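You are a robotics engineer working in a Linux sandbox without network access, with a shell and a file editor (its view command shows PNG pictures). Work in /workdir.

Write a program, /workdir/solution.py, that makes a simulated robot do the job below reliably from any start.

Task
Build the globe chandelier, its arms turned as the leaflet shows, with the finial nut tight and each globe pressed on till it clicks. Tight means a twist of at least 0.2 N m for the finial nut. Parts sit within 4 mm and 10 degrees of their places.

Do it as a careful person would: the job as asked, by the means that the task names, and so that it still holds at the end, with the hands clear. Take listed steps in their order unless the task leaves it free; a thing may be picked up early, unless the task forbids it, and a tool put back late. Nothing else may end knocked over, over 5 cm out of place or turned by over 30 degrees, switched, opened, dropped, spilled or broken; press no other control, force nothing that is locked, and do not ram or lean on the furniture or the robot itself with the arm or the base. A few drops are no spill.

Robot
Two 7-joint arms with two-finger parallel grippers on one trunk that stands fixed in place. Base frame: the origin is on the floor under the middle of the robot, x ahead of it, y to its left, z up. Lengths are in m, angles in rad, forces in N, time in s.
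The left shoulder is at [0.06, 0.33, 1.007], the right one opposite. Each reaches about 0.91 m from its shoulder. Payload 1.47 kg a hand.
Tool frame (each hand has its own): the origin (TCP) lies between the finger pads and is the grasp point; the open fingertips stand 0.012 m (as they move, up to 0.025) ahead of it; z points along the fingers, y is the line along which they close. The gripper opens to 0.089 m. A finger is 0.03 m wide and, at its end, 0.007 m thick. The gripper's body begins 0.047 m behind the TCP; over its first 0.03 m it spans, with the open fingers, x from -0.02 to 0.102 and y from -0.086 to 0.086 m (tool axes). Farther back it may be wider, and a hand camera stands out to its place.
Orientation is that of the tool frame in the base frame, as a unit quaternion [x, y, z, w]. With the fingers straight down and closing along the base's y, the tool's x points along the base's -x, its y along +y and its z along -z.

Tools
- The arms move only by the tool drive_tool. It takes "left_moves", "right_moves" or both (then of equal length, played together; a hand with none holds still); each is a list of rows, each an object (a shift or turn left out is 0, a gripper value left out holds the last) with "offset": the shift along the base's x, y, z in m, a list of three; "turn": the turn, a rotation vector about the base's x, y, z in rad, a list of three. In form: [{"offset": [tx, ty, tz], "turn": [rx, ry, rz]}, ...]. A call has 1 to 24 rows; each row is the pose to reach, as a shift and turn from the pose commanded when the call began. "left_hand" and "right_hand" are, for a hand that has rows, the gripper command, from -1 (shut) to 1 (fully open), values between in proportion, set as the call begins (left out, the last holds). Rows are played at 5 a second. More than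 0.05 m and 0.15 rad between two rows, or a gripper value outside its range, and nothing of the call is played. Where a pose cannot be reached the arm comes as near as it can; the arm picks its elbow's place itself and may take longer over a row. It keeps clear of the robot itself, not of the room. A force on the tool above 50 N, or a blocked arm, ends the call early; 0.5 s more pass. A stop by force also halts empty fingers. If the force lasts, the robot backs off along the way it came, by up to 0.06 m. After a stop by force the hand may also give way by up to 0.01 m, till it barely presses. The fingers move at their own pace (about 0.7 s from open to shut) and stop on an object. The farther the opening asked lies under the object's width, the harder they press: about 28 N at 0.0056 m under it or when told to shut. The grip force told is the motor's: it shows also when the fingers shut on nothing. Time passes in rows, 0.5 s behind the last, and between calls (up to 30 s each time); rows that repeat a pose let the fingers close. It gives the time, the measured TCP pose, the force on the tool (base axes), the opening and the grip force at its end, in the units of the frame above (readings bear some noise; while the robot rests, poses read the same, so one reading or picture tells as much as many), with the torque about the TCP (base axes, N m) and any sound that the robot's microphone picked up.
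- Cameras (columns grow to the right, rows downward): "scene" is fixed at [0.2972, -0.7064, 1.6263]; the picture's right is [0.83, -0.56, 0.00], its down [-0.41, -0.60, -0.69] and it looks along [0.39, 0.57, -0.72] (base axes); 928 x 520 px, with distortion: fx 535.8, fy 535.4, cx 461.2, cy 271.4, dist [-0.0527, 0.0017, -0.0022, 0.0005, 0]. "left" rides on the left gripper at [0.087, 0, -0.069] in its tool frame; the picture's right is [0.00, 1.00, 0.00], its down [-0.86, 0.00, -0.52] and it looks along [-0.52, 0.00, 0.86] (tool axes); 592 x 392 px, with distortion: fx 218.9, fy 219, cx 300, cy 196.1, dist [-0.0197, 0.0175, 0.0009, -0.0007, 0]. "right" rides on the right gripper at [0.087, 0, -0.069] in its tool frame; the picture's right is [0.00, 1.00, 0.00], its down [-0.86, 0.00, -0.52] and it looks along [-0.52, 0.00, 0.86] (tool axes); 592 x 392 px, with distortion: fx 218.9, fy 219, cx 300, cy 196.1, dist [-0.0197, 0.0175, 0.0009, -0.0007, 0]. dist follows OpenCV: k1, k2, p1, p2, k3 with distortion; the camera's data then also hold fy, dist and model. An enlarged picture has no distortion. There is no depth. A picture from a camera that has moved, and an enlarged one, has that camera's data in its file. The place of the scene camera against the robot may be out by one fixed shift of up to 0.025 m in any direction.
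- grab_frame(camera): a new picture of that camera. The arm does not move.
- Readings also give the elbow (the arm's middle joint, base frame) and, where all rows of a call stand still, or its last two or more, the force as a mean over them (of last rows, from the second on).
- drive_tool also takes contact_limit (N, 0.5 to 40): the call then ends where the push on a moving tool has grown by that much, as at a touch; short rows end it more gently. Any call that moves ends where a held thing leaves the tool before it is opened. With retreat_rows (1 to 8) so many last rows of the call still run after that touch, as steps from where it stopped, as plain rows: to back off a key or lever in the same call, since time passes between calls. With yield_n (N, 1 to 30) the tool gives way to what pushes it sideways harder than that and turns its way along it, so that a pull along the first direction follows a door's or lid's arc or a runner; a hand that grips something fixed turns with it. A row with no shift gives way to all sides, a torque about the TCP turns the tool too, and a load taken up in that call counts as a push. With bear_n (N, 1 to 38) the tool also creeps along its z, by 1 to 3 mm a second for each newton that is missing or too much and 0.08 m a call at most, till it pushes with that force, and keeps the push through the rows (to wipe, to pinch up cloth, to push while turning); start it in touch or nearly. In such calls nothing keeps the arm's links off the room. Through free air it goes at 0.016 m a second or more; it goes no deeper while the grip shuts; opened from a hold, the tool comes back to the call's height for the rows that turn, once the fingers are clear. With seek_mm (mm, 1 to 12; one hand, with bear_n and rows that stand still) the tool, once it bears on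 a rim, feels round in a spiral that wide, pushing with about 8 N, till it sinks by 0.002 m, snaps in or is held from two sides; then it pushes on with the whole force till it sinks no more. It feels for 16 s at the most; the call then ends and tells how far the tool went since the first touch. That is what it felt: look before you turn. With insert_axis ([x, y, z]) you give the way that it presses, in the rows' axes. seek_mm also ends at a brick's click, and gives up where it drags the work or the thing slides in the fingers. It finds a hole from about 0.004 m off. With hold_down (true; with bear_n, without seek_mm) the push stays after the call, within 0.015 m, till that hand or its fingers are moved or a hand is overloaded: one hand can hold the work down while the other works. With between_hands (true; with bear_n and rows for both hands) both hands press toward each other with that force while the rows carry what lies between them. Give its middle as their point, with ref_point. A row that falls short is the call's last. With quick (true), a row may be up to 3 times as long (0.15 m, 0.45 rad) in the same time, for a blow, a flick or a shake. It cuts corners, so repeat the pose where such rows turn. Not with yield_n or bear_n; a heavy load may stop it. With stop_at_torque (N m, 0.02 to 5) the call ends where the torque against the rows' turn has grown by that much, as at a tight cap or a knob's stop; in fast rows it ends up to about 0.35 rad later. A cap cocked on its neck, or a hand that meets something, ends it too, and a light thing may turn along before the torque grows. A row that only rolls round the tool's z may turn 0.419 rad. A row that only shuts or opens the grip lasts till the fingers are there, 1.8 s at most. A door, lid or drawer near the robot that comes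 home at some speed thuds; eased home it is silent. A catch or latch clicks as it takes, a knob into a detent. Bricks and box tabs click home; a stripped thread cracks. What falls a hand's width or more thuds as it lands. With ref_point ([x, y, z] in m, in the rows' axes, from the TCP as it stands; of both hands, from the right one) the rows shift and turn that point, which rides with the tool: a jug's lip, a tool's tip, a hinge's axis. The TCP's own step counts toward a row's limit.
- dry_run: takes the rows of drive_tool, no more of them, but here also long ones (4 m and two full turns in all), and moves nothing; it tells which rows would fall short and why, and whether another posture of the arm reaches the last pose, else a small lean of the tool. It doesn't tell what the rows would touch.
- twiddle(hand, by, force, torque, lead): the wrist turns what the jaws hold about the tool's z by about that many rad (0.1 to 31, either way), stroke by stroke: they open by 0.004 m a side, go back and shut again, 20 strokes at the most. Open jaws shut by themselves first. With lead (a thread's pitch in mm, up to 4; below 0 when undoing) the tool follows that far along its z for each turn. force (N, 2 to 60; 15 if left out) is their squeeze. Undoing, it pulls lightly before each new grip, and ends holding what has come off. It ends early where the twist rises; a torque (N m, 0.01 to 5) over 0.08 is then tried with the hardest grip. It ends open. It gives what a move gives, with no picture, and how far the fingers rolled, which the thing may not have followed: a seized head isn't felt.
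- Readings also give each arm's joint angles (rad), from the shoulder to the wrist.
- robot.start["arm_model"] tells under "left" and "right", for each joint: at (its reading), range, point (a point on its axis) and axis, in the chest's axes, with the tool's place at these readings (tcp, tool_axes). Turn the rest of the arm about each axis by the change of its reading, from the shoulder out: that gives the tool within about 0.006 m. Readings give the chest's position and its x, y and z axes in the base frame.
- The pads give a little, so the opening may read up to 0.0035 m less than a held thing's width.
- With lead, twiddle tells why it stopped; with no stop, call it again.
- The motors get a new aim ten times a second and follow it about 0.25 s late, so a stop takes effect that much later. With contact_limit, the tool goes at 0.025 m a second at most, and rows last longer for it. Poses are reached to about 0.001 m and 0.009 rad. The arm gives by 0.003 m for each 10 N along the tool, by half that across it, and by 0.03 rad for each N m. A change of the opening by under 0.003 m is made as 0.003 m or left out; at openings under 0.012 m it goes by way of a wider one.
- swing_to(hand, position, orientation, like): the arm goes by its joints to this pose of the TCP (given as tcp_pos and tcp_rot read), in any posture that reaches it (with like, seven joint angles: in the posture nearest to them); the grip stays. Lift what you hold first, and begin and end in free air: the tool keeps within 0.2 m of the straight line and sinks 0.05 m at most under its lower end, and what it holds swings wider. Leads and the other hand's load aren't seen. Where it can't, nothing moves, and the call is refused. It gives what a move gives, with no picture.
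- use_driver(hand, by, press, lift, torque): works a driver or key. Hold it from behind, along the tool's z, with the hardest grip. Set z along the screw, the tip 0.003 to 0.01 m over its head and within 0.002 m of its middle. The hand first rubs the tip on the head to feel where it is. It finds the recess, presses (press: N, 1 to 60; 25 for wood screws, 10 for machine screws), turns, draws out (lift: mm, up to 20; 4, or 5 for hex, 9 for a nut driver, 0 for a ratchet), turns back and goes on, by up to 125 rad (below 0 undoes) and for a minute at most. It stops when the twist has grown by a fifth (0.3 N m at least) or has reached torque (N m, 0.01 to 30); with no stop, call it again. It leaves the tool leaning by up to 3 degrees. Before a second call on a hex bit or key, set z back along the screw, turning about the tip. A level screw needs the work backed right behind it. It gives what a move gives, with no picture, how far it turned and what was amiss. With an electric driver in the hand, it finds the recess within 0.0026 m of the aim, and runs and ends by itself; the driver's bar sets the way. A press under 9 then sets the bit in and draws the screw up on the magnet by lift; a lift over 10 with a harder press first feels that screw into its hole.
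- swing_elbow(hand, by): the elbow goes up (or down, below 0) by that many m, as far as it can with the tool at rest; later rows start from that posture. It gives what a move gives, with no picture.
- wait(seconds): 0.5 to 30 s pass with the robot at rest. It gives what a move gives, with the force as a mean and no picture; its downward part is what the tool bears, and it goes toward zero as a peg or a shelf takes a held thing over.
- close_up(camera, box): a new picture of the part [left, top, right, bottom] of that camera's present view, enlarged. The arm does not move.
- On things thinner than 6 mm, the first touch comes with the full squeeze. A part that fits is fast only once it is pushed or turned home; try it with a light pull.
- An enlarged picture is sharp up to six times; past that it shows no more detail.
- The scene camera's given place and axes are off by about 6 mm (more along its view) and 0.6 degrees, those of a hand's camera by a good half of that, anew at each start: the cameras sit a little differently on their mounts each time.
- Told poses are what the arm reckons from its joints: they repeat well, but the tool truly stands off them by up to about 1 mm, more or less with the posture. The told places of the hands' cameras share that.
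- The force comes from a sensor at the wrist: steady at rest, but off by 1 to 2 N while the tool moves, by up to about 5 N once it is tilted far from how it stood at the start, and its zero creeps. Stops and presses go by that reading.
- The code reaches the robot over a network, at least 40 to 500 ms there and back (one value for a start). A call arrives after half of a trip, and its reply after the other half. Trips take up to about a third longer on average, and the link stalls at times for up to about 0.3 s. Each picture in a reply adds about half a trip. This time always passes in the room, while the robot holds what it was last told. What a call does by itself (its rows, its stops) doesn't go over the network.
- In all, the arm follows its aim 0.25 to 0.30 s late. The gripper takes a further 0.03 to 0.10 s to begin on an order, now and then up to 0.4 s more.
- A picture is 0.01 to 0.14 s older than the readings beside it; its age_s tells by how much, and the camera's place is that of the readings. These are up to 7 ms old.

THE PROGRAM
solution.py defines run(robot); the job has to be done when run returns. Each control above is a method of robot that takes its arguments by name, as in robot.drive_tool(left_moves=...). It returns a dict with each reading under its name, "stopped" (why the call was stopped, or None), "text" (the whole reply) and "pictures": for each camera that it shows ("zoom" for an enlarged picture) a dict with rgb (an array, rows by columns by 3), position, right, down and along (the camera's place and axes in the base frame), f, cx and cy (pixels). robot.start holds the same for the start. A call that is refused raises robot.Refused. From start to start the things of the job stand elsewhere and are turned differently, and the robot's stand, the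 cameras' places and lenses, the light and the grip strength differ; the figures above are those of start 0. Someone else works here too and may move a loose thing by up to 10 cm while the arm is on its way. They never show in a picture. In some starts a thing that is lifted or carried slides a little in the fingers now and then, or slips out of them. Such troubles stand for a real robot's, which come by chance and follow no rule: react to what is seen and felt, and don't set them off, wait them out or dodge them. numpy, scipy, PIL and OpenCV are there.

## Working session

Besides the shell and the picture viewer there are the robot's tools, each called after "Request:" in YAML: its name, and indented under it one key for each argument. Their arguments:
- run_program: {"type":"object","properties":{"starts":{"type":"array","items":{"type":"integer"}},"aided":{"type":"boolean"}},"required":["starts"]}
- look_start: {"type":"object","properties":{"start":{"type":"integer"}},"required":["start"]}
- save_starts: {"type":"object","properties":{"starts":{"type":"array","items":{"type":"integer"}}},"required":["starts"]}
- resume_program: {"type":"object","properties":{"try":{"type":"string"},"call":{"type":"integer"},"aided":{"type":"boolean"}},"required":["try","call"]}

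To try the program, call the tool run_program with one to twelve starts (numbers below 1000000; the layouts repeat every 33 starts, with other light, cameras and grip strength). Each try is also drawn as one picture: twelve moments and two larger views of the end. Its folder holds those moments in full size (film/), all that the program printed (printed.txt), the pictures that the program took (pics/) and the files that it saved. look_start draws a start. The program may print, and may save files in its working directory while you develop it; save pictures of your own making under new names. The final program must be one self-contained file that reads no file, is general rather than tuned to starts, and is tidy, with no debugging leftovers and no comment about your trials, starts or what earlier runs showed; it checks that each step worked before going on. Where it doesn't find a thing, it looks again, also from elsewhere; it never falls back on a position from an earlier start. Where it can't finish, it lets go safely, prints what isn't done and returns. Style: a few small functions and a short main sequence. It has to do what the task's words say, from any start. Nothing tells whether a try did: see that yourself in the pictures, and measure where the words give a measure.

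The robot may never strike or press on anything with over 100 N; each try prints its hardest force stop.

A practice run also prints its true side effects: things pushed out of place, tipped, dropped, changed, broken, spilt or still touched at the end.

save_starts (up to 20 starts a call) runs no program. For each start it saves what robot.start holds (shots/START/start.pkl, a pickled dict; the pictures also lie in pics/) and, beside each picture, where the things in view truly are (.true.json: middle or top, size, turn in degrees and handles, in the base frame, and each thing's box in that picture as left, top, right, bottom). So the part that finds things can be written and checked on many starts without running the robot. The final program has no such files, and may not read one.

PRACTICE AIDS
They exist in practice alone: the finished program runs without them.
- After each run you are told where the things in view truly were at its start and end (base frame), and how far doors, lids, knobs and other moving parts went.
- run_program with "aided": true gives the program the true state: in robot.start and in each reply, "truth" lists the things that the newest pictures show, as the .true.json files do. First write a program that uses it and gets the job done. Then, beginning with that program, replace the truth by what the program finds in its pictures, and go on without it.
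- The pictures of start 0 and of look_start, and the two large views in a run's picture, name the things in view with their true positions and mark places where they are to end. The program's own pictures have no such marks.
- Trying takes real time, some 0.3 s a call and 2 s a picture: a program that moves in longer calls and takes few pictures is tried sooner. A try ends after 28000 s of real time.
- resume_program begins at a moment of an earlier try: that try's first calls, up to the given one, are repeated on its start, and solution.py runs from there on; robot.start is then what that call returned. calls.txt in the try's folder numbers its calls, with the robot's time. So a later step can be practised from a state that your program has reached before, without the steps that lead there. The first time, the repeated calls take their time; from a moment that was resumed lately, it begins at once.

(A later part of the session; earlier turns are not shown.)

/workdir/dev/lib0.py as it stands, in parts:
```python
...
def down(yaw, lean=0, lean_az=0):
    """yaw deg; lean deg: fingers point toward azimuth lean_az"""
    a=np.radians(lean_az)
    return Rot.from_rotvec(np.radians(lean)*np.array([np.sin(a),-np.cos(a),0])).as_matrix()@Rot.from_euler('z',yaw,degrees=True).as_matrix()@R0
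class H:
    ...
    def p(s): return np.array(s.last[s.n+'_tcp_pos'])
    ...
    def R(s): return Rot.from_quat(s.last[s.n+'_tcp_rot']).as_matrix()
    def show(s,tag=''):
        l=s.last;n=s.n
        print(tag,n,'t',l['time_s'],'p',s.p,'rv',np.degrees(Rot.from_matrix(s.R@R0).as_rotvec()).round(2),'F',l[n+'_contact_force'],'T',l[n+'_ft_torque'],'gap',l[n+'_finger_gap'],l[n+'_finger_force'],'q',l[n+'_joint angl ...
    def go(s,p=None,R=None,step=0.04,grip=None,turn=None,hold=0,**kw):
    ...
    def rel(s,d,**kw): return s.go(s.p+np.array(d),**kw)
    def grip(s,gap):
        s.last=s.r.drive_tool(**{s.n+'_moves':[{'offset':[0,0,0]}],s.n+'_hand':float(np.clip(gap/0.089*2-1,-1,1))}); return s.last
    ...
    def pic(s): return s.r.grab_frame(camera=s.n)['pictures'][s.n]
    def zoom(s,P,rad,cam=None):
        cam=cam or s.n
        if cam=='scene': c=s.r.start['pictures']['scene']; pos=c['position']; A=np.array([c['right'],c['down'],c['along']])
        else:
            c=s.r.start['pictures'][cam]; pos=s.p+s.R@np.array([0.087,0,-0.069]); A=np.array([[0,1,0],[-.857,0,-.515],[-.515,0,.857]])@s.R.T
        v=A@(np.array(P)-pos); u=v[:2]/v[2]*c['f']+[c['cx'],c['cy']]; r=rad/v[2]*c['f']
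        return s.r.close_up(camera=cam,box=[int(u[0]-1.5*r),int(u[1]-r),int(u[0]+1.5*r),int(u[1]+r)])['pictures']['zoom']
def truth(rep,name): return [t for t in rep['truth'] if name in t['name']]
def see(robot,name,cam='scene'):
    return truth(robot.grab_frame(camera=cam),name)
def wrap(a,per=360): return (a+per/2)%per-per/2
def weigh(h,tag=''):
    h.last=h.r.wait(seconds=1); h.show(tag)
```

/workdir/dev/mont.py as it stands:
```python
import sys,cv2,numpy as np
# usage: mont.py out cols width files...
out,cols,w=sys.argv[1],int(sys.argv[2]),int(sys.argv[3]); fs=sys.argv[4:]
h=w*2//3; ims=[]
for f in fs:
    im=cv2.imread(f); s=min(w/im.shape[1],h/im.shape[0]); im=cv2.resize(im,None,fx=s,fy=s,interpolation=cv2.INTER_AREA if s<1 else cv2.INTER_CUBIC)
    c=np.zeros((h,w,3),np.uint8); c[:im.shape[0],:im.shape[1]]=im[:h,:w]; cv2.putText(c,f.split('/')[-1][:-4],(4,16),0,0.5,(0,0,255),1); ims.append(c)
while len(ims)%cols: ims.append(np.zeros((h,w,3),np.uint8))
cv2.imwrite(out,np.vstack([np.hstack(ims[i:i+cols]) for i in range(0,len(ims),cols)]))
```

```bash
cd /workdir; cat $(ls -d runs/* | tail -1)/printed.txt | cut -c1-400
```

```text
az -43.0
every row is in reach
pre left t 4.4 p [0.7053 0.0724 0.9605] rv [-13.22 -33.35 -41.69] F [0.4, 0.7, -0.4] T [-0.11, 0.04, -0.08] gap 0.0445 0.0 q [-0.59, 0.86, 1.201, 1.658, -0.892, 0.623, -3.065] stop None {}
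[{'name': 'chandelier stem', 'centre': [0.739, 0.041, 0.835], 'size': [0.156, 0.156, 0.19], 'yaw': -73.0, 'tilt': 0, 'foot_top_z': [0.74, 0.93]}]
grip left t 8.9 p [0.7391 0.0418 0.8945] rv [-13.1  -33.34 -41.43] F [1.7, 1.7, -0.5] T [-0.11, 0.04, -0.05] gap 0.014 28.7 q [-0.382, 1.007, 1.037, 1.485, -0.972, 0.567, -3.035] stop None {"left joints allow a turn about the tool's z of": [0.0, -6.283]}
lifted left t 13.5 p [0.7391 0.0414 0.9145] rv [-13.09 -32.97 -41.42] F [0.9, 1.0, -15.7] T [-0.17, 0.1, -0.13] gap 0.014 27.8 q [-0.389, 0.984, 1.065, 1.473, -0.941, 0.609, -3.053] stop None {}
[{'name': 'chandelier stem', 'centre': [0.74, 0.04, 0.855], 'size': [0.156, 0.156, 0.19], 'yaw': -73.0, 'tilt': 1, 'foot_top_z': [0.758, 0.951]}]
carried left t 18.6 p [ 0.5846 -0.0306  0.9148] rv [  0.23 -35.28  -0.23] F [1.5, -0.1, -15.1] T [-0.02, 0.21, 0.01] gap 0.014 27.9 q [-0.016, 0.492, 0.808, 1.861, -1.197, 0.761, -1.648] stop None {}
[{'name': 'chandelier stem', 'centre': [0.586, -0.031, 0.854], 'size': [0.156, 0.156, 0.19], 'yaw': -30.0, 'tilt': 1, 'foot_top_z': [0.756, 0.951]}]
down left t 23.1 p [ 0.5858 -0.0305  0.8967] rv [  0.12 -35.38  -0.12] F [3.6, 0.5, -9.9] T [0.03, 0.15, 0.04] gap 0.014 28.5 q [0.005, 0.522, 0.778, 1.864, -1.248, 0.744, -1.602] stop None {}
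 left t 27.9 p [ 0.5389 -0.0302  0.959 ] rv [  0.23 -35.28  -0.23] F [1.0, -0.1, -0.4] T [-0.02, 0.1, 0.01] gap 0.0495 0.1 q [-0.082, 0.297, 0.899, 1.974, -1.026, 0.761, -1.702] stop None {"left joints allow a turn about the tool's z of": [1.396, -4.887]}
[{'name': 'chandelier stem', 'centre': [0.587, -0.031, 0.835], 'size': [0.156, 0.156, 0.19], 'yaw': -30.0, 'tilt': 0, 'foot_top_z': [0.74, 0.93]}]
 left t 36.2 p [0.601  0.3    0.9493] rv [  -0.     -0.18 -179.89] F [-0.2, -0.4, 0.5] T [0.08, -0.02, 0.01] gap 0.0495 0.1 q [-0.426, 0.29, 0.541, 1.772, -0.162, 1.124, 0.169] stop None {"left joints allow a turn about the tool's z of": [3.665, -2.967]}
{'name': 'long brass arm', 'centre': [0.69, 0.315, 0.76], 'size': [0.328, 0.033, 0.041], 'yaw': -2.0, 'tilt': 0, 'foot_top_z': [0.74, 0.781]}
every row is in reach
 left t 42.8 p [0.6002 0.1503 0.7998] rv [  0.   0. 180.] F [-0.5, -0.4, 0.3] T [0.05, -0.06, 0.01] gap 0.0296 0.1 q [-0.127, 0.604, 0.511, 1.799, -0.382, 0.838, 0.569] stop None {}
table touch gap 30 left t 45.9 p [0.6002 0.1506 0.7648] rv [  0.   0. 180.] F [-0.4, -0.5, 1.6] T [0.1, -0.03, 0.01] gap 0.0296 0.0 q [-0.099, 0.667, 0.473, 1.805, -0.417, 0.77, 0.59] stop stopped in row 11 (left hand): the force on the tool changed by as much as was asked; the commanded pose now lies on the row's line, as far along as the tool got {"left joints allow a turn about the tool's z of"
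out the tool's z of: [4.014, -3.316]
chest position: [0.0001, 0.0, 1.0071]
chest axes: [[1.0, 0.0, 0.0], [0.0, 1.0, 0.0], [0.0, 0.0, 1.0]]
stopped in row 11 (left hand): the force on the tool changed by as much as was asked; the commanded pose now lies on the row's line, as far along as the tool got
table touch gap 12 left t 50.7 p [0.6004 0.1501 0.7648] rv [  0.   0. 180.] F [-0.3, -0.1, 0.9] T [0.04, 0.0, 0.01] gap 0.0117 0.0 q [-0.094, 0.667, 0.468, 1.803, -0.412, 0.77, 0.588] stop stopped in row 7 (left hand): the force on the tool changed by as much as was asked; the commanded pose now lies on the row's line, as far along as the tool got {"left joints allow a turn about the tool's z of":
table touch gap 0 left t 55.5 p [0.6002 0.1496 0.7643] rv [  0.   0. 180.] F [-0.2, -0.3, 1.1] T [0.09, 0.01, 0.01] gap 0.0 22.9 q [-0.087, 0.667, 0.461, 1.805, -0.407, 0.766, 0.585] stop stopped in row 8 (left hand): the force on the tool changed by as much as was asked; the commanded pose now lies on the row's line, as far along as the tool got {"left joints allow a turn about the tool's z of": 
table touch gap 53 left t 60.7 p [0.6003 0.1505 0.7624] rv [  0.   0. 180.] F [-0.1, -0.3, 1.1] T [0.08, 0.01, 0.02] gap 0.0526 0.0 q [-0.082, 0.668, 0.452, 1.805, -0.403, 0.763, 0.583] stop stopped in row 8 (left hand): the force on the tool changed by as much as was asked; the commanded pose now lies on the row's line, as far along as the tool got {"left joints allow a turn about the tool's z of
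```

```bash
cd /workdir
cat > dev/e3.py <<'E'
def U(a): return np.array([np.cos(np.radians(a)),np.sin(np.radians(a)),0])
def yaw(h): return np.degrees(np.arctan2(-h.R[1,0],-h.R[0,0]))
def put_arm(robot,L,name,d,psi,seat):
    t=see(robot,name,'left')[0]; c=np.array(t['centre']); a=wrap(t['yaw'],180)
    G=c-d*U(a); L.go([G[0],G[1],0.86],down(a),grip=-0.2); 
    t=see(robot,name,'left')[0]; c=np.array(t['centre']); a=wrap(t['yaw'],180); G=c-d*U(a)
    L.go([G[0],G[1],0.80],down(a)); weigh(L,'above'); L.go([G[0],G[1],0.768],down(a),step=0.01); L.grip(0); L.show('gripped')
    L.rel([0,0,0.05],step=0.02); weigh(L,'lifted'); print(see(robot,name,'left'))
    L.go([G[0],G[1],0.97])
    S=np.array(see(robot,'stem')[0]['centre'])
    G=S-d*U(psi); L.go([G[0],G[1],0.97],down(psi)); L.go([G[0],G[1],0.963],down(psi)); weigh(L,'over'); 
    L.zoom(L.p+[0,0,0.06],0.13,'scene'); L.zoom(L.p+d*U(psi)-[0,0,0.02],0.04)
    print(see(robot,name,'left'),S)
    L.go([G[0],G[1],0.93],step=0.003,contact_limit=6); L.show('in')
    L.go([G[0],G[1],seat+0.025],step=0.005,contact_limit=6); L.show('seat')
    L.zoom(L.p+[0,0,0.06],0.13,'scene')
    L.grip(0.035); L.go([G[0],G[1],1.0]); print(see(robot,name,'left'))
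    L.go([0.5,0.3,1.0],down(20))
def pick(robot,R,name,z,gap,psi=-60,idx=0):
    ts=[t for t in see(robot,name,'right') if t['centre'][2]<0.78]; c=np.array(ts[idx]['centre'])
    R.go([c[0],c[1],0.88],down(psi),grip=gap/0.089*2-1)
    ts=[t for t in see(robot,name,'right') if t['centre'][2]<0.78]; c=min([np.array(t['centre']) for t in ts],key=lambda v:np.linalg.norm(v-c))
    R.go([c[0],c[1],0.83],down(psi)); R.go([c[0],c[1],z],down(psi),step=0.015); R.grip(0); R.show('gripped')
    R.go([c[0],c[1],0.99]); weigh(R,'lifted'); R.pic()
def put_sleeve(robot,R,seat):
    pick(robot,R,'sleeve',0.775,0.05)
    S=np.array(see(robot,'stem')[0]['centre'])
    R.go([S[0],S[1],0.99],down(-30)); R.go([S[0],S[1],0.972],down(-30)); R.pic(); R.zoom([S[0],S[1],0.94],0.04)
    R.go([S[0],S[1],max(seat+0.033,0.89)],step=0.004,contact_limit=6); R.show('seat'); R.pic()
    R.grip(0.04); R.show(); R.go([S[0],S[1],1.0]); print(see(robot,'sleeve','right'))
    R.go([0.52,-0.33,1.0],down(-40))
def run(robot):
    L=H(robot,'left'); R=H(robot,'right'); T=robot.start
    R.go([0.52,-0.33,1.0],down(-40))
    t=truth(T,'stem')[0]; st=np.array(t['centre'])
    az=-25+wrap(t['yaw']+90+25,60); print('az',az)
    G=np.array([st[0],st[1],0.835]); Rg=down(az,50,az)
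    L.go(G-Rg[:,2]*0.08,Rg,grip=0); weigh(L,'pre')
    L.go(G,Rg,step=0.02); L.grip(0); L.show('grip'); L.zoom(L.p+[0,0,0.06],0.13,'scene')
    L.rel([0,0,0.002],step=0.005); weigh(L,'eased')
    p0=L.p
    for k in range(1,5):
        a=az+(-60-az)*k/4
        L.go(p0+(np.array([0.585,-0.03,p0[2]])-p0)*k/4,down(a,50,a),step=0.01); L.show('slide')
    print(see(robot,'stem'))
    L.grip(0.05)
    L.go(L.p-L.R[:,2]*0.08); L.show(); t=see(robot,'stem','left')[0]; print(t)
    y0=90+wrap(t['yaw']-90,60)
    L.go([0.5,0.2,1.0],down(20)); L.go([0.5,0.3,1.0],down(20))
    put_arm(robot,L,'long',0.08,y0,0.80)
    put_sleeve(robot,R,0.82)
    put_arm(robot,L,'medium',0.06,y0+60-180,0.85)
    put_sleeve(robot,R,0.87)
    put_arm(robot,L,'short',0.04,y0+120-180,0.90)
    L.zoom([0.585,-0.03,0.86],0.13,'scene')
E
cat dev/lib0.py dev/e3.py > solution.py
cat > dev/last.sh <<'E'
#!/bin/bash
d=$(ls -d /workdir/runs/* | tail -1); echo $d
sed -e 's/{"[a-z]* joints allow a turn about the tool.s z of"/{allow/; s/; the commanded pose now lies on the row.s line, as far along as the tool got//; s/the force on the tool changed by as much as was asked/touch/' -e "s/'size': [^]]*], //g; s/'name': //g; s/'centre': //g" $d/printed.txt | cut -c1-${1:-260}
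E
chmod +x dev/last.sh
```

```text
(no output)
```

Request:
run_program:
  starts: [0]
  aided: true

```text
start 0: the program ran to its end; ended at 207 s after 134 calls; force stops 0; side effects: none; picture: runs/005_start0/film.png
truly, at the start (base frame, m): chandelier stem middle [0.739, 0.041, 0.835], turned -73.0 degrees; long brass arm middle [0.69, 0.315, 0.76], turned -2.0 degrees; spacer sleeve middle [0.576, -0.455, 0.755], turned -101.0 degrees; medium brass arm middle [0.728, 0.425, 0.76], turned 7.0 degrees; spacer sleeve middle [0.71, -0.396, 0.755], turned -92.0 degrees; short brass arm middle [0.673, 0.242, 0.76], turned 8.0 degrees; opal globe middle [0.569, -0.25, 0.775], turned -90.0 degrees; opal globe middle [0.654, -0.25, 0.775], turned -90.0 degrees; opal globe middle [0.739, -0.25, 0.775], turned -90.0 degrees; opal globe middle [0.569, -0.335, 0.775], turned -90.0 degrees; opal globe middle [0.654, -0.335, 0.775], turned -90.0 degrees; opal globe middle [0.739, -0.335, 0.775], turned -90.0 degrees; finial nut middle [0.758, -0.461, 0.753], turned -103.0 degrees
truly, at the end (base frame, m): chandelier stem middle [0.587, -0.035, 0.835], turned -90.0 degrees; long brass arm middle [0.587, -0.035, 0.82], turned 90.0 degrees; spacer sleeve middle [0.587, -0.035, 0.835], turned -78.0 degrees; medium brass arm middle [0.587, -0.035, 0.87], turned -30.0 degrees; spacer sleeve middle [0.587, -0.035, 0.885], turned -62.0 degrees; short brass arm middle [0.587, -0.035, 0.92], turned 30.0 degrees; opal globe middle [0.569, -0.25, 0.775], turned -90.0 degrees; opal globe middle [0.654, -0.25, 0.775], turned -90.0 degrees; opal globe middle [0.739, -0.25, 0.775], turned -90.0 degrees; opal globe middle [0.569, -0.335, 0.775], turned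 -90.0 degrees; opal globe middle [0.654, -0.335, 0.775], turned -90.0 degrees; opal globe middle [0.739, -0.335, 0.775], turned -90.0 degrees; finial nut middle [0.758, -0.461, 0.753], turned -103.0 degrees; leaflet middle [0.902, -0.393, 0.873], turned -90.0 degrees
s asked; the commanded pose now lies on the row's line, as far along as the tool got {"right joints allow a turn about the tool's z of": [4.887, -1.396]}
 right t 164.0 p [ 0.5867 -0.0348  0.9053] rv [ -0.12   0.   -30.27] F [-0.1, 0.1, 0.3] T [-0.02, 0.01, 0.01] gap 0.0402 0.0 q [2.916, -0.777, -2.094, 1.499, -0.691, 1.269, -1.707] stop None {"right joints allow a turn about the tool's z of": [4.887, -1.396]}
[{'name': 'spacer sleeve', 'centre': [0.587, -0.035, 0.835], 'size': [0.024, 0.024, 0.03], 'yaw': -78.0, 'tilt': 0, 'foot_top_z': [0.82, 0.85]}, {'name': 'spacer sleeve', 'centre': [0.587, -0.035, 0.885], 'size': [0.024, 0.024, 0.03], 'yaw': -63.0, 'tilt': 0, 'foot_top_z': [0.87, 0.9]}]
above left t 176.6 p [0.6332 0.2373 0.7999] rv [0.11 0.23 8.02] F [-0.3, -0.7, 0.5] T [0.1, -0.05, 0.0] gap 0.0343 0.1 q [-0.304, 0.651, 0.546, 1.737, -0.424, 0.876, -2.573] stop None {}
gripped left t 180.6 p [0.6334 0.2364 0.7669] rv [0.11 0.11 8.02] F [0.2, -0.2, 0.6] T [0.01, 0.09, 0.01] gap 0.0121 27.7 q [-0.283, 0.712, 0.517, 1.742, -0.461, 0.815, -2.548] stop None {"left joints allow a turn about the tool's z of": [0.698, -6.283]}
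lifted left t 184.0 p [0.6333 0.2361 0.8176] rv [-0.23  0.    8.02] F [-0.2, -0.3, -1.4] T [0.03, 0.03, 0.0] gap 0.0121 27.9 q [-0.318, 0.62, 0.565, 1.735, -0.403, 0.902, -2.585] stop None {}
[{'name': 'short brass arm', 'centre': [0.672, 0.241, 0.811], 'size': [0.188, 0.033, 0.041], 'yaw': 8.0, 'tilt': 0, 'foot_top_z': [0.79, 0.832]}]
over left t 192.4 p [ 0.5516 -0.0551  0.9624] rv [ 0.   0.  29.8] F [-0.1, -0.5, -1.1] T [0.05, 0.05, 0.0] gap 0.0121 27.6 q [0.243, 0.63, 0.628, 1.288, -0.363, 1.337, -1.761] stop None {}
[{'name': 'short brass arm', 'centre': [0.586, -0.036, 0.956], 'size': [0.188, 0.033, 0.041], 'yaw': 30.0, 'tilt': 0, 'foot_top_z': [0.936, 0.977]}] [ 0.587 -0.035  0.835]
in left t 197.1 p [ 0.5523 -0.0546  0.9304] rv [ 0.23  0.   30.02] F [0.8, 1.5, -0.5] T [0.1, -0.03, 0.04] gap 0.0121 28.0 q [0.236, 0.648, 0.616, 1.354, -0.377, 1.258, -1.745] stop None {"left joints allow a turn about the tool's z of": [1.396, -5.061]}
seat left t 198.4 p [ 0.5524 -0.0548  0.9266] rv [ 0.12 -0.12 30.13] F [0.1, 2.4, 2.4] T [0.14, -0.02, 0.07] gap 0.0121 28.3 q [0.236, 0.649, 0.616, 1.361, -0.38, 1.248, -1.742] stop None {"left joints allow a turn about the tool's z of": [1.396, -5.061]}
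[{'name': 'short brass arm', 'centre': [0.587, -0.035, 0.92], 'size': [0.188, 0.033, 0.041], 'yaw': 30.0, 'tilt': 0, 'foot_top_z': [0.9, 0.941]}]
```

```bash
cd /workdir; dev/last.sh | sed 's/ q \[[^]]*, \([^],]*\)\]/ q7 \1/'; ls $(ls -d runs/* | tail -1)/pics | grep png | tr '\n' ' '
```

```text
/workdir/runs/005_start0
az -43.0
pre left t 6.4 p [0.6944 0.0829 0.8864] rv [-18.86 -47.52 -40.02] F [0.8, 1.1, -0.7] T [-0.17, 0.03, -0.16] gap 0.0445 0.0 q7 -3.081 stop None {}
grip left t 9.6 p [0.739  0.0415 0.8348] rv [-18.63 -47.55 -40.29] F [1.6, 1.5, -0.3] T [-0.14, 0.08, -0.12] gap 0.014 27.4 q7 -2.841 stop None {allow: [0.349, -6.283]}
eased left t 13.1 p [0.739  0.0414 0.8348] rv [-18.62 -47.4  -40.27] F [3.2, 2.1, -2.6] T [-0.14, 0.1, -0.16] gap 0.014 27.3 q7 -2.841 stop None {}
slide left t 15.0 p [0.7034 0.0272 0.8336] rv [-20.17 -47.13 -43.73] F [6.6, 4.1, -5.6] T [-0.14, 0.09, -0.2] gap 0.014 27.7 q7 -2.803 stop None {allow: [0.349, -6.283]}
slide left t 16.9 p [0.6599 0.0034 0.8324] rv [-22.72 -46.06 -48.5 ] F [3.9, 1.8, -9.1] T [-0.02, -0.02, -0.15] gap 0.014 28.1 q7 -2.786 stop None {allow: [0.524, -6.283]}
slide left t 18.6 p [ 0.623  -0.0135  0.8356] rv [-24.21 -46.08 -51.86] F [0.9, 1.5, -15.7] T [-0.17, 0.05, -0.17] gap 0.014 27.4 q7 -2.728 stop None {allow: [0.698, -6.283]}
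slide left t 20.6 p [ 0.5851 -0.0303  0.8352] rv [-26.34 -45.39 -56.27] F [0.0, 1.5, -15.6] T [-0.09, 0.06, -0.09] gap 0.014 27.6 q7 -2.794 stop None {allow: [0.524, -6.283]}
[{'chandelier stem', [0.586, -0.033, 0.838], 'yaw': -90.0, 'tilt': 2, 'foot_top_z': [0.739, 0.937]}]
 left t 24.7 p [0.555  0.0248 0.8908] rv [-26.09 -45.62 -56.26] F [0.8, 1.6, -0.5] T [-0.18, 0.06, -0.16] gap 0.0495 0.1 q7 -2.766 stop None {allow: [0.349, -6.283]}
{'chandelier stem', [0.587, -0.035, 0.835], 'yaw': -90.0, 'tilt': 0, 'foot_top_z': [0.74, 0.93]}
above left t 36.2 p [0.6094 0.3181 0.7993] rv [-0.11  0.23 -1.95] F [-0.2, -0.4, 0.5] T [0.07, -0.02, 0.01] gap 0.0355 0.0 q7 -2.594 stop None {}
gripped left t 39.1 p [0.6097 0.3177 0.7679] rv [ 0.11 -0.34 -1.95] F [0.2, 0.2, 0.1] T [0.08, 0.01, 0.07] gap 0.0121 27.7 q7 -2.553 stop None {allow: [0.524, -6.283]}
lifted left t 42.5 p [0.6099 0.3176 0.8178] rv [ 0.11 -0.11 -2.06] F [0.1, -0.4, -1.9] T [0.07, 0.2, 0.01] gap 0.0121 28.1 q7 -2.601 stop None {}
[{'long brass arm', [0.69, 0.314, 0.81], 'yaw': -2.0, 'tilt': 0, 'foot_top_z': [0.788, 0.831]}]
over left t 52.0 p [ 0.5866 -0.1158  0.9659] rv [ 0.13 -0.13 90.32] F [-0.4, -0.2, -1.9] T [-0.15, -0.05, 0.01] gap 0.0121 28.1 q7 -0.745 stop None {}
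[{'long brass arm', [0.586, -0.036, 0.958], 'yaw': 90.0, 'tilt': 0, 'foot_top_z': [0.936, 0.979]}] [ 0.587 -0.035  0.835]
in left t 57.0 p [ 0.5878 -0.1146  0.9298] rv [ 0.51  0.   90.49] F [-1.7, 1.4, -1.5] T [-0.07, 0.0, 0.13] gap 0.0121 27.7 q7 -0.684 stop None {allow: [2.443, -3.84]}
seat left t 62.3 p [ 0.5871 -0.1148  0.8281] rv [ 0.51  0.   90.16] F [-0.1, 0.8, -0.8] T [-0.01, -0.02, 0.01] gap 0.0121 27.5 q7 -0.634 stop stopped in row 21 (left hand): touch {allow: [2.443, -4.014]}
[{'long brass arm', [0.586, -0.035, 0.821], 'yaw': 90.0, 'tilt': 0, 'foot_top_z': [0.8, 0.841]}]
gripped right t 77.8 p [ 0.576  -0.4548  0.7753] rv [ -0.12   0.   -59.75] F [0.2, 0.5, 0.1] T [-0.07, 0.03, 0.01] gap 0.0238 27.8 q7 -1.854 stop None {allow: [5.236, -1.396]}
lifted right t 81.8 p [ 0.5759 -0.4547  0.9901] rv [ -0.12   0.   -59.59] F [-0.1, 0.3, -0.2] T [-0.06, -0.01, 0.0] gap 0.023 28.5 q7 -2.066 stop None {}
seat right t 93.3 p [ 0.5867 -0.0356  0.8902] rv [  0.12   0.35 -29.8 ] F [0.0, 0.5, -0.1] T [-0.03, 0.07, -0.01] gap 0.023 27.8 q7 -1.703 stop None {allow: [4.887, -1.396]}
 right t 95.1 p [ 0.5867 -0.0356  0.89  ] rv [  0.12   0.23 -29.8 ] F [0.2, 0.1, 0.0] T [-0.02, 0.04, 0.0] gap 0.0394 0.1 q7 -1.703 stop None {allow: [4.887, -1.396]}
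[{'spacer sleeve', [0.586, -0.035, 0.835], 'yaw': -78.0, 'tilt': 0, 'foot_top_z': [0.82, 0.85]}, {'spacer sleeve', [0.71, -0.396, 0.755], 'yaw': -92.0, 'tilt': 0, 'foot_top_z': [0.74, 0.77]}]
above left t 107.2 p [0.6682 0.418  0.801 ] rv [0.23 0.23 6.88] F [0.0, -0.2, 0.5] T [0.04, 0.0, 0.01] gap 0.0343 0.0 q7 -2.899 stop None {}
gripped left t 110.4 p [0.668  0.4174 0.7677] rv [-0.11 -0.23  7.  ] F [-0.1, -0.1, 0.8] T [0.05, -0.18, 0.01] gap 0.0121 27.9 q7 -2.883 stop None {allow: [0.349, -6.283]}
lifted left t 113.8 p [0.6679 0.4175 0.8183] rv [-0.11  0.    6.88] F [0.1, -0.6, -1.7] T [0.08, 0.11, 0.0] gap 0.0121 27.9 q7 -2.911 stop None {}
[{'medium brass arm', [0.727, 0.424, 0.811], 'yaw': 7.0, 'tilt': 0, 'foot_top_z': [0.79, 0.832]}]
over left t 123.0 p [ 0.535  -0.004   0.9625] rv [  0.23   0.   -30.13] F [-0.1, -0.6, -1.4] T [0.14, 0.09, 0.0] gap 0.0121 27.6 q7 -2.798 stop None {}
[{'medium brass arm', [0.587, -0.035, 0.955], 'yaw': -30.0, 'tilt': 0, 'foot_top_z': [0.934, 0.976]}] [ 0.587 -0.035  0.835]
in left t 127.3 p [ 0.5352 -0.005   0.9432] rv [  0.23   0.   -30.13] F [-0.5, -0.4, -1.7] T [0.12, 0.04, 0.01] gap 0.0121 27.3 q7 -2.786 stop stopped in row 9 (left hand): touch {allow: [0.524, -6.109]}
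seat left t 131.3 p [ 0.5351 -0.0045  0.8776] rv [  0.23   0.   -30.13] F [-0.1, -0.7, -0.8] T [0.16, 0.05, 0.02] gap 0.0121 27.5 q7 -2.745 stop stopped in row 14 (left hand): touch {allow: [0.524, -6.283]}
[{'medium brass arm', [0.586, -0.035, 0.87], 'yaw': -30.0, 'tilt': 0, 'foot_top_z': [0.85, 0.891]}]
gripped right t 146.7 p [ 0.71   -0.3956  0.7756] rv [ -0.12   0.12 -59.84] F [0.2, 0.5, 0.1] T [-0.07, 0.04, 0.0] gap 0.0242 28.5 q7 -1.824 stop None {allow: [5.061, -1.222]}
lifted right t 150.7 p [ 0.7094 -0.3963  0.9905] rv [ -0.12   0.   -59.75] F [-0.2, 0.4, -0.1] T [-0.08, 0.0, 0.01] gap 0.0242 27.8 q7 -1.932 stop None {}
seat right t 162.1 p [ 0.5867 -0.0348  0.9054] rv [  0.     0.   -30.27] F [-0.4, 0.8, 0.8] T [0.0, 0.03, 0.02] gap 0.0242 27.7 q7 -1.707 stop stopped in row 18 (right hand): touch {allow: [4.887, -1.396]}
 right t 164.0 p [ 0.5867 -0.0348  0.9053] rv [ -0.12   0.   -30.27] F [-0.1, 0.1, 0.3] T [-0.02, 0.01, 0.01] gap 0.0402 0.0 q7 -1.707 stop None {allow: [4.887, -1.396]}
[{'spacer sleeve', [0.587, -0.035, 0.835], 'yaw': -78.0, 'tilt': 0, 'foot_top_z': [0.82, 0.85]}, {'spacer sleeve', [0.587, -0.035, 0.885], 'yaw': -63.0, 'tilt': 0, 'foot_top_z': [0.87, 0.9]}]
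above left t 176.6 p [0.6332 0.2373 0.7999] rv [0.11 0.23 8.02] F [-0.3, -0.7, 0.5] T [0.1, -0.05, 0.0] gap 0.0343 0.1 q7 -2.573 stop None {}
gripped left t 180.6 p [0.6334 0.2364 0.7669] rv [0.11 0.11 8.02] F [0.2, -0.2, 0.6] T [0.01, 0.09, 0.01] gap 0.0121 27.7 q7 -2.548 stop None {allow: [0.698, -6.283]}
lifted left t 184.0 p [0.6333 0.2361 0.8176] rv [-0.23  0.    8.02] F [-0.2, -0.3, -1.4] T [0.03, 0.03, 0.0] gap 0.0121 27.9 q7 -2.585 stop None {}
[{'short brass arm', [0.672, 0.241, 0.811], 'yaw': 8.0, 'tilt': 0, 'foot_top_z': [0.79, 0.832]}]
over left t 192.4 p [ 0.5516 -0.0551  0.9624] rv [ 0.   0.  29.8] F [-0.1, -0.5, -1.1] T [0.05, 0.05, 0.0] gap 0.0121 27.6 q7 -1.761 stop None {}
[{'short brass arm', [0.586, -0.036, 0.956], 'yaw': 30.0, 'tilt': 0, 'foot_top_z': [0.936, 0.977]}] [ 0.587 -0.035  0.835]
in left t 197.1 p [ 0.5523 -0.0546  0.9304] rv [ 0.23  0.   30.02] F [0.8, 1.5, -0.5] T [0.1, -0.03, 0.04] gap 0.0121 28.0 q7 -1.745 stop None {allow: [1.396, -5.061]}
seat left t 198.4 p [ 0.5524 -0.0548  0.9266] rv [ 0.12 -0.12 30.13] F [0.1, 2.4, 2.4] T [0.14, -0.02, 0.07] gap 0.0121 28.3 q7 -1.742 stop None {allow: [1.396, -5.061]}
[{'short brass arm', [0.587, -0.035, 0.92], 'yaw': 30.0, 'tilt': 0, 'foot_top_z': [0.9, 0.941]}]
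000_left.png 000_right.png 000_scene.png 007_zoom.png 016_scene.png 019_left.png 023_left.png 025_left.png 034_left.png 036_scene.png 041_zoom.png 042_zoom.png 043_left.png 047_zoom.png 050_left.png 053_right.png 055_right.png 063_right.png 064_scene.png 067_right.png 068_zoom.png 072_right.png 075_right.png 078_left.png 080_left.png 089_left.png 091_scene.png 096_zoom.png 097_zoom.png 098_left.png 102_zoom.png 105_left.png 107_right.png 110_right.png 117_right.png 118_scene.png 121_right.png 122_zoom.png 125_right.png 128_right.png 130_left.png 133_left.png 141_left.png 143_scene.png 147_zoom.png 148_zoom.png 149_left.png 153_zoom.png 156_left.png 158_zoom.png 
```

```bash
cd /workdir/runs/005_start0/pics; python3 ../../../dev/mont.py /tmp/a.png 3 560 034_left.png 041_zoom.png 042_zoom.png 047_zoom.png 089_left.png 097_zoom.png 141_left.png 067_right.png 068_zoom.png 072_right.png 156_left.png 158_zoom.png
```

```text
(no output)
```

View /tmp/a.png

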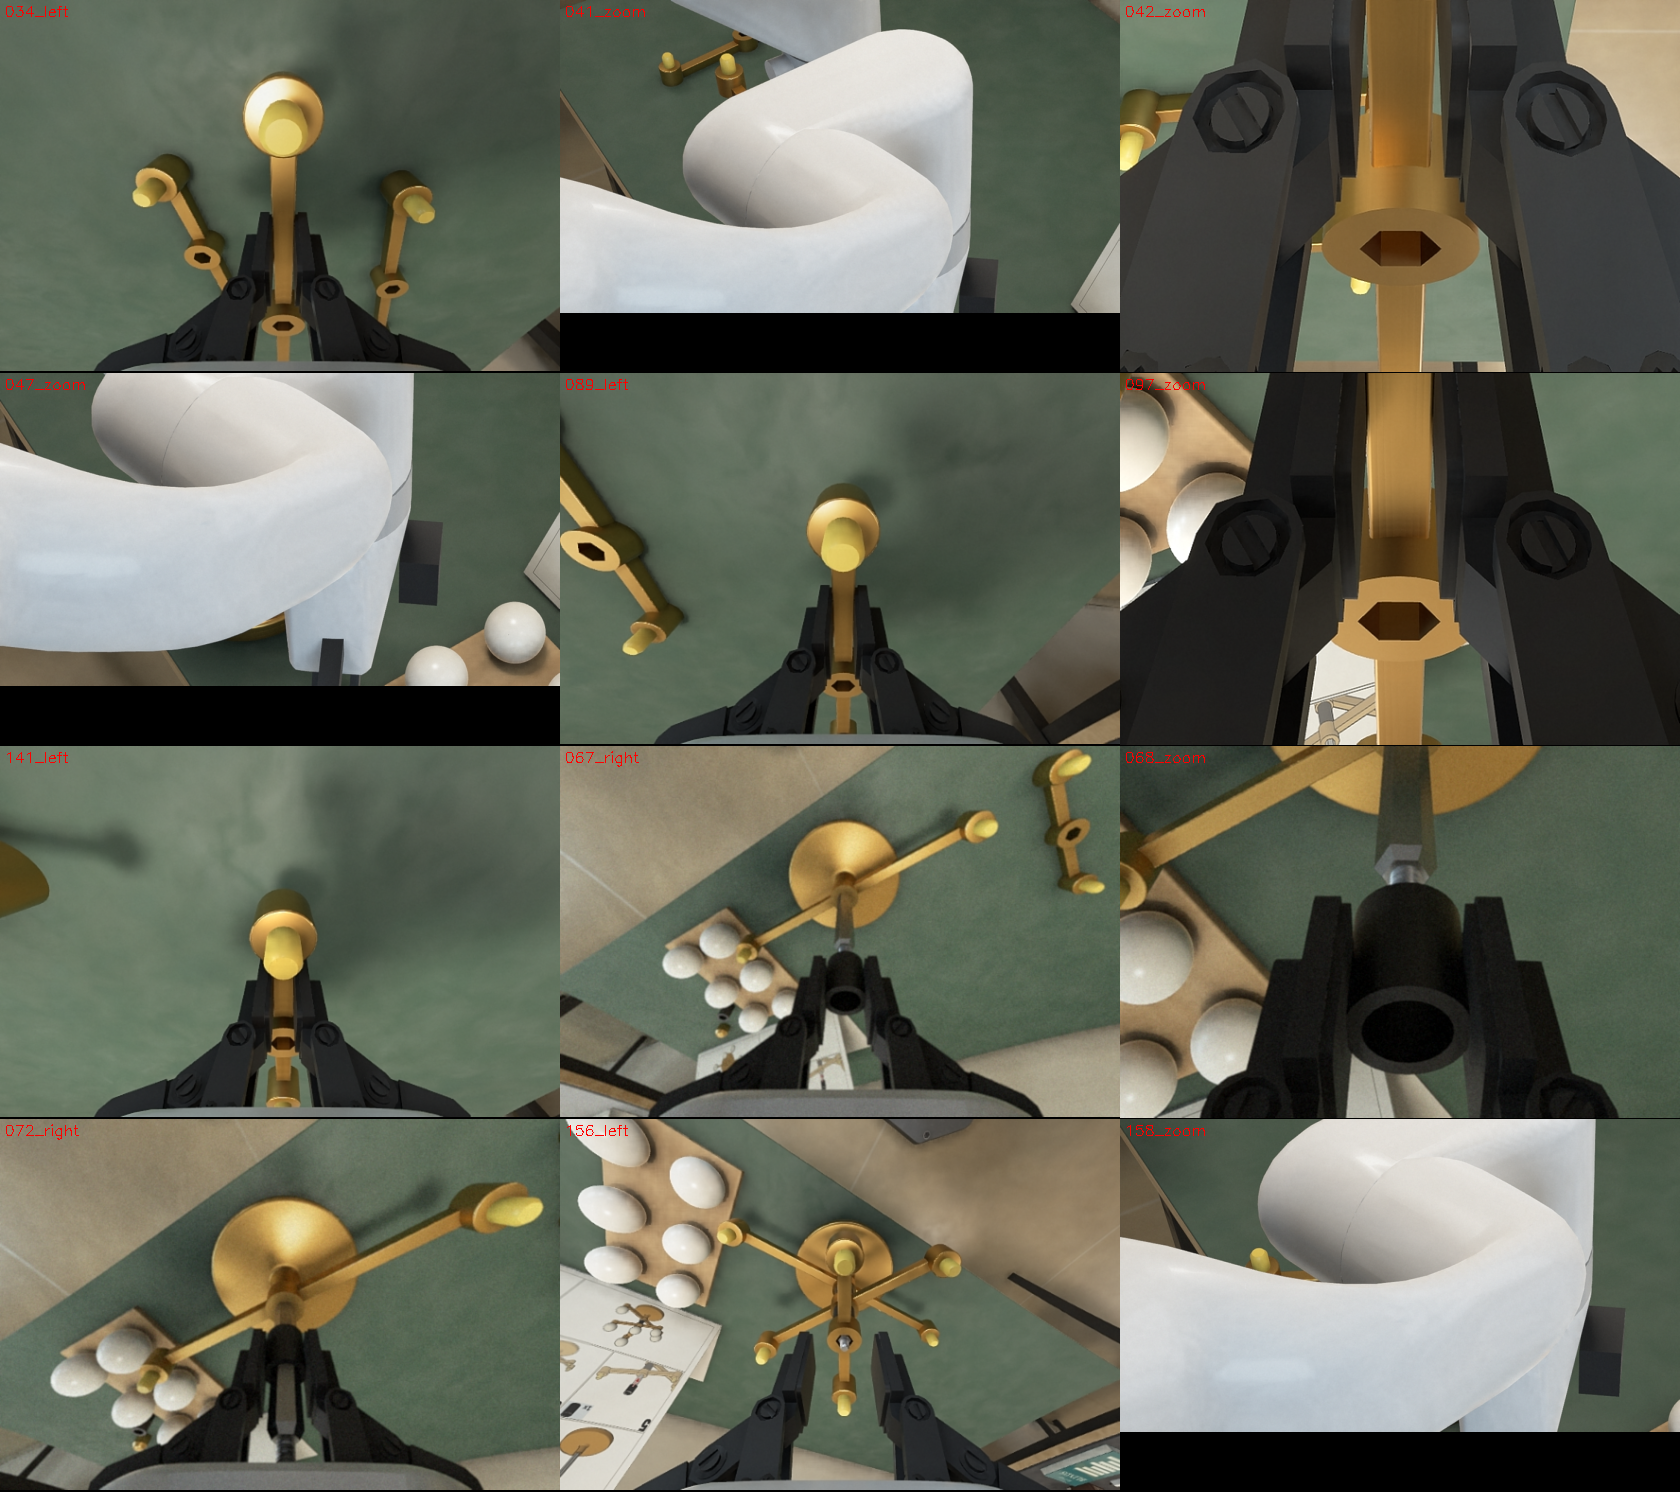

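```bash
cd /workdir; tail -3 runs/005_start0/calls.txt
cat >> dev/lib0.py <<'E'
import builtins
_f=open('log.txt','w')
def print(*a): builtins.print(*a,file=_f,flush=True)
def U(a): return np.array([np.cos(np.radians(a)),np.sin(np.radians(a)),0])
def extra(r): return [l for l in r['text'].split('\n') if not l.startswith(('left','right','chest','time_s'))]
E
sed -i 's#\$d/printed.txt#$(find $d -name log.txt)#' dev/last.sh
cat > dev/e4.py <<'E'
def run(robot):
    L=H(robot,'left'); R=H(robot,'right')
    S=np.array([0.587,-0.035,0])
    c=np.array(see(robot,'nut','right')[0]['centre']); c[2]=0.773
    Rg=down(-30,20,-30)
    R.go(c+[0,0,0.1]-0.02*U(-30),Rg,grip=0.2); R.go(c-0.006*U(-30),Rg,step=0.015); R.grip(0); R.show('nut')
    R.rel([0,0,0.03]); R.go([0.62,-0.45,R.p[2]],Rg); R.rel([0,0,-0.032],step=0.005,contact_limit=3); R.show(); R.grip(0.05); R.rel([0,0,0.06])
    c=np.array(see(robot,'nut','right')[0]['centre']); print(c)
    R.go([c[0],c[1],0.82],down(-90)); R.pic(); R.zoom(c,0.03); R.go([c[0],c[1],0.769],down(-90),step=0.015); R.grip(0); R.show('nut')
    R.go([c[0],c[1],1.0]); weigh(R); R.zoom(R.p-[0,0,0.015],0.03)
    R.go([S[0],S[1],1.0],down(-90)); R.go([S[0],S[1],0.968],down(-90)); R.show(); R.zoom([S[0],S[1],0.935],0.03); print(see(robot,'nut','right'))
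    R.rel([0,0,-0.02],step=0.002,contact_limit=4); R.show('touch'); print(extra(R.last)); R.zoom([S[0],S[1],0.935],0.03); print(see(robot,'nut','right'))
    for k in range(6):
        R.last=robot.twiddle(hand='right',by=12,force=15,torque=0.35,lead=1.5); R.show('tw'); print(extra(R.last)); print(see(robot,'nut','right')); R.zoom([S[0],S[1],0.935],0.03)
    print(see(robot,'stem','right'))
E
cat dev/lib0.py dev/e4.py > solution.py
```

```text
132 203.1 s grab_frame
133 206.7 s drive_tool
134 207.1 s close_up
```

Request:
resume_program:
  try: "005_start0"
  call: 133
  aided: true

```text
start 0: the program crashed; ended at 229 s after 12 calls; force stops 0; side effects: none; picture: runs/006_start0/film.png
truly, at the start (base frame, m): chandelier stem middle [0.739, 0.041, 0.835], turned -73.0 degrees; long brass arm middle [0.69, 0.315, 0.76], turned -2.0 degrees; spacer sleeve middle [0.576, -0.455, 0.755], turned -101.0 degrees; medium brass arm middle [0.728, 0.425, 0.76], turned 7.0 degrees; spacer sleeve middle [0.71, -0.396, 0.755], turned -92.0 degrees; short brass arm middle [0.673, 0.242, 0.76], turned 8.0 degrees; opal globe middle [0.569, -0.25, 0.775], turned -90.0 degrees; opal globe middle [0.654, -0.25, 0.775], turned -90.0 degrees; opal globe middle [0.739, -0.25, 0.775], turned -90.0 degrees; opal globe middle [0.569, -0.335, 0.775], turned -90.0 degrees; opal globe middle [0.654, -0.335, 0.775], turned -90.0 degrees; opal globe middle [0.739, -0.335, 0.775], turned -90.0 degrees; finial nut middle [0.758, -0.461, 0.753], turned -103.0 degrees
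truly, at the end (base frame, m): chandelier stem middle [0.587, -0.035, 0.835], turned -90.0 degrees; long brass arm middle [0.586, -0.035, 0.82], turned 90.0 degrees; spacer sleeve middle [0.587, -0.035, 0.835], turned -78.0 degrees; medium brass arm middle [0.587, -0.035, 0.87], turned -30.0 degrees; spacer sleeve middle [0.587, -0.035, 0.885], turned -62.0 degrees; short brass arm middle [0.673, 0.242, 0.76], turned 8.0 degrees; opal globe middle [0.569, -0.25, 0.775], turned -90.0 degrees; opal globe middle [0.654, -0.25, 0.775], turned -90.0 degrees; opal globe middle [0.739, -0.25, 0.775], turned -90.0 degrees; opal globe middle [0.569, -0.335, 0.775], turned -90.0 degrees; opal globe middle [0.654, -0.335, 0.775], turned -90.0 degrees; opal globe middle [0.739, -0.335, 0.775], turned -90.0 degrees; finial nut middle [0.627, -0.452, 0.753], turned -103.0 degrees; leaflet middle [0.902, -0.393, 0.873], turned -90.0 degrees
Traceback (most recent call last):
  File "solution.py", line 68, in run
    R.go([c[0],c[1],0.82],down(-90)); R.pic(); R.zoom(c,0.03); R.go([c[0],c[1],0.769],down(-90),step=0.015); R.grip(0); R.show('nut')
                                               ~~~~~~^^^^^^^^
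  File "solution.py", line 46, in zoom
    c=s.r.start['pictures'][cam]; pos=s.p+s.R@np.array([0.087,0,-0.069]); A=np.array([[0,1,0],[-.857,0,-.515],[-.515,0,.857]])@s.R.T
      ~~~~~~~~~~~~~~~~~~~~~^^^^^
KeyError: 'right'
```

```bash
cd /workdir; dev/last.sh 420 | sed 's/ q \[[^]]*, \([^],]*\)\]/ q7 \1/'; ls $(ls -d runs/* | tail -1)/pics | grep png | tr '\n' ' '
```

```text
/workdir/runs/006_start0
nut right t 216.2 p [ 0.7521 -0.4581  0.7732] rv [ -5.24 -19.8  -29.82] F [-0.1, 0.3, 0.3] T [-0.04, -0.01, -0.01] gap 0.0269 27.9 q7 -2.136 stop None {allow: [5.585, -0.873]}
 right t 222.5 p [ 0.6209 -0.4497  0.7729] rv [ -5.13 -19.46 -29.83] F [-0.3, 0.6, 0.2] T [-0.06, -0.02, -0.02] gap 0.0269 28.0 q7 -1.913 stop stopped in row 7 (right hand): touch {allow: [5.411, -1.047]}
[ 0.627 -0.452  0.753]
164_right.png 174_right.png 176_right.png 
```

```bash
cd /workdir; sed -n '108,140p' runs/005_start0/calls.txt | tr '\n' ';'; echo; head -3 runs/006_start0/calls.txt; tail -16 runs/006_start0/calls.txt | tr '\n' ';'; ls runs/006_start0/film
```

```text
108 169.3 s drive_tool;109 169.7 s grab_frame;110 172.7 s drive_tool;111 173.1 s grab_frame;112 174.7 s drive_tool;113 176.6 s wait;114 179.1 s drive_tool;115 180.6 s drive_tool;116 182.1 s drive_tool;117 184.0 s wait;118 184.3 s grab_frame;119 186.4 s drive_tool;120 186.7 s grab_frame;121 189.4 s drive_tool;122 190.5 s drive_tool;123 192.4 s wait;124 192.7 s close_up;125 193.3 s close_up;126 193.8 s grab_frame;127 197.1 s drive_tool;128 198.4 s drive_tool;129 198.8 s close_up;130 201.1 s drive_tool;131 202.7 s drive_tool;132 203.1 s grab_frame;133 206.7 s drive_tool;134 207.1 s close_up;
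1 1.9 s drive_tool
2 4.6 s drive_tool
3 6.4 s wait
130 203.4 s drive_tool;131 205.0 s drive_tool;132 205.4 s grab_frame;133 208.4 s drive_tool;134 208.8 s grab_frame;135 212.3 s drive_tool;136 214.7 s drive_tool;137 216.2 s drive_tool;138 218.1 s drive_tool;139 219.9 s drive_tool;140 222.5 s drive_tool;141 223.8 s drive_tool;142 225.2 s drive_tool;143 225.6 s grab_frame;144 228.3 s drive_tool;145 228.7 s grab_frame;00_0s.png
01_19s.png
02_36s.png
03_49s.png
04_68s.png
05_84s.png
06_105s.png
07_126s.png
08_149s.png
09_168s.png
10_197s.png
11_229s.png
```

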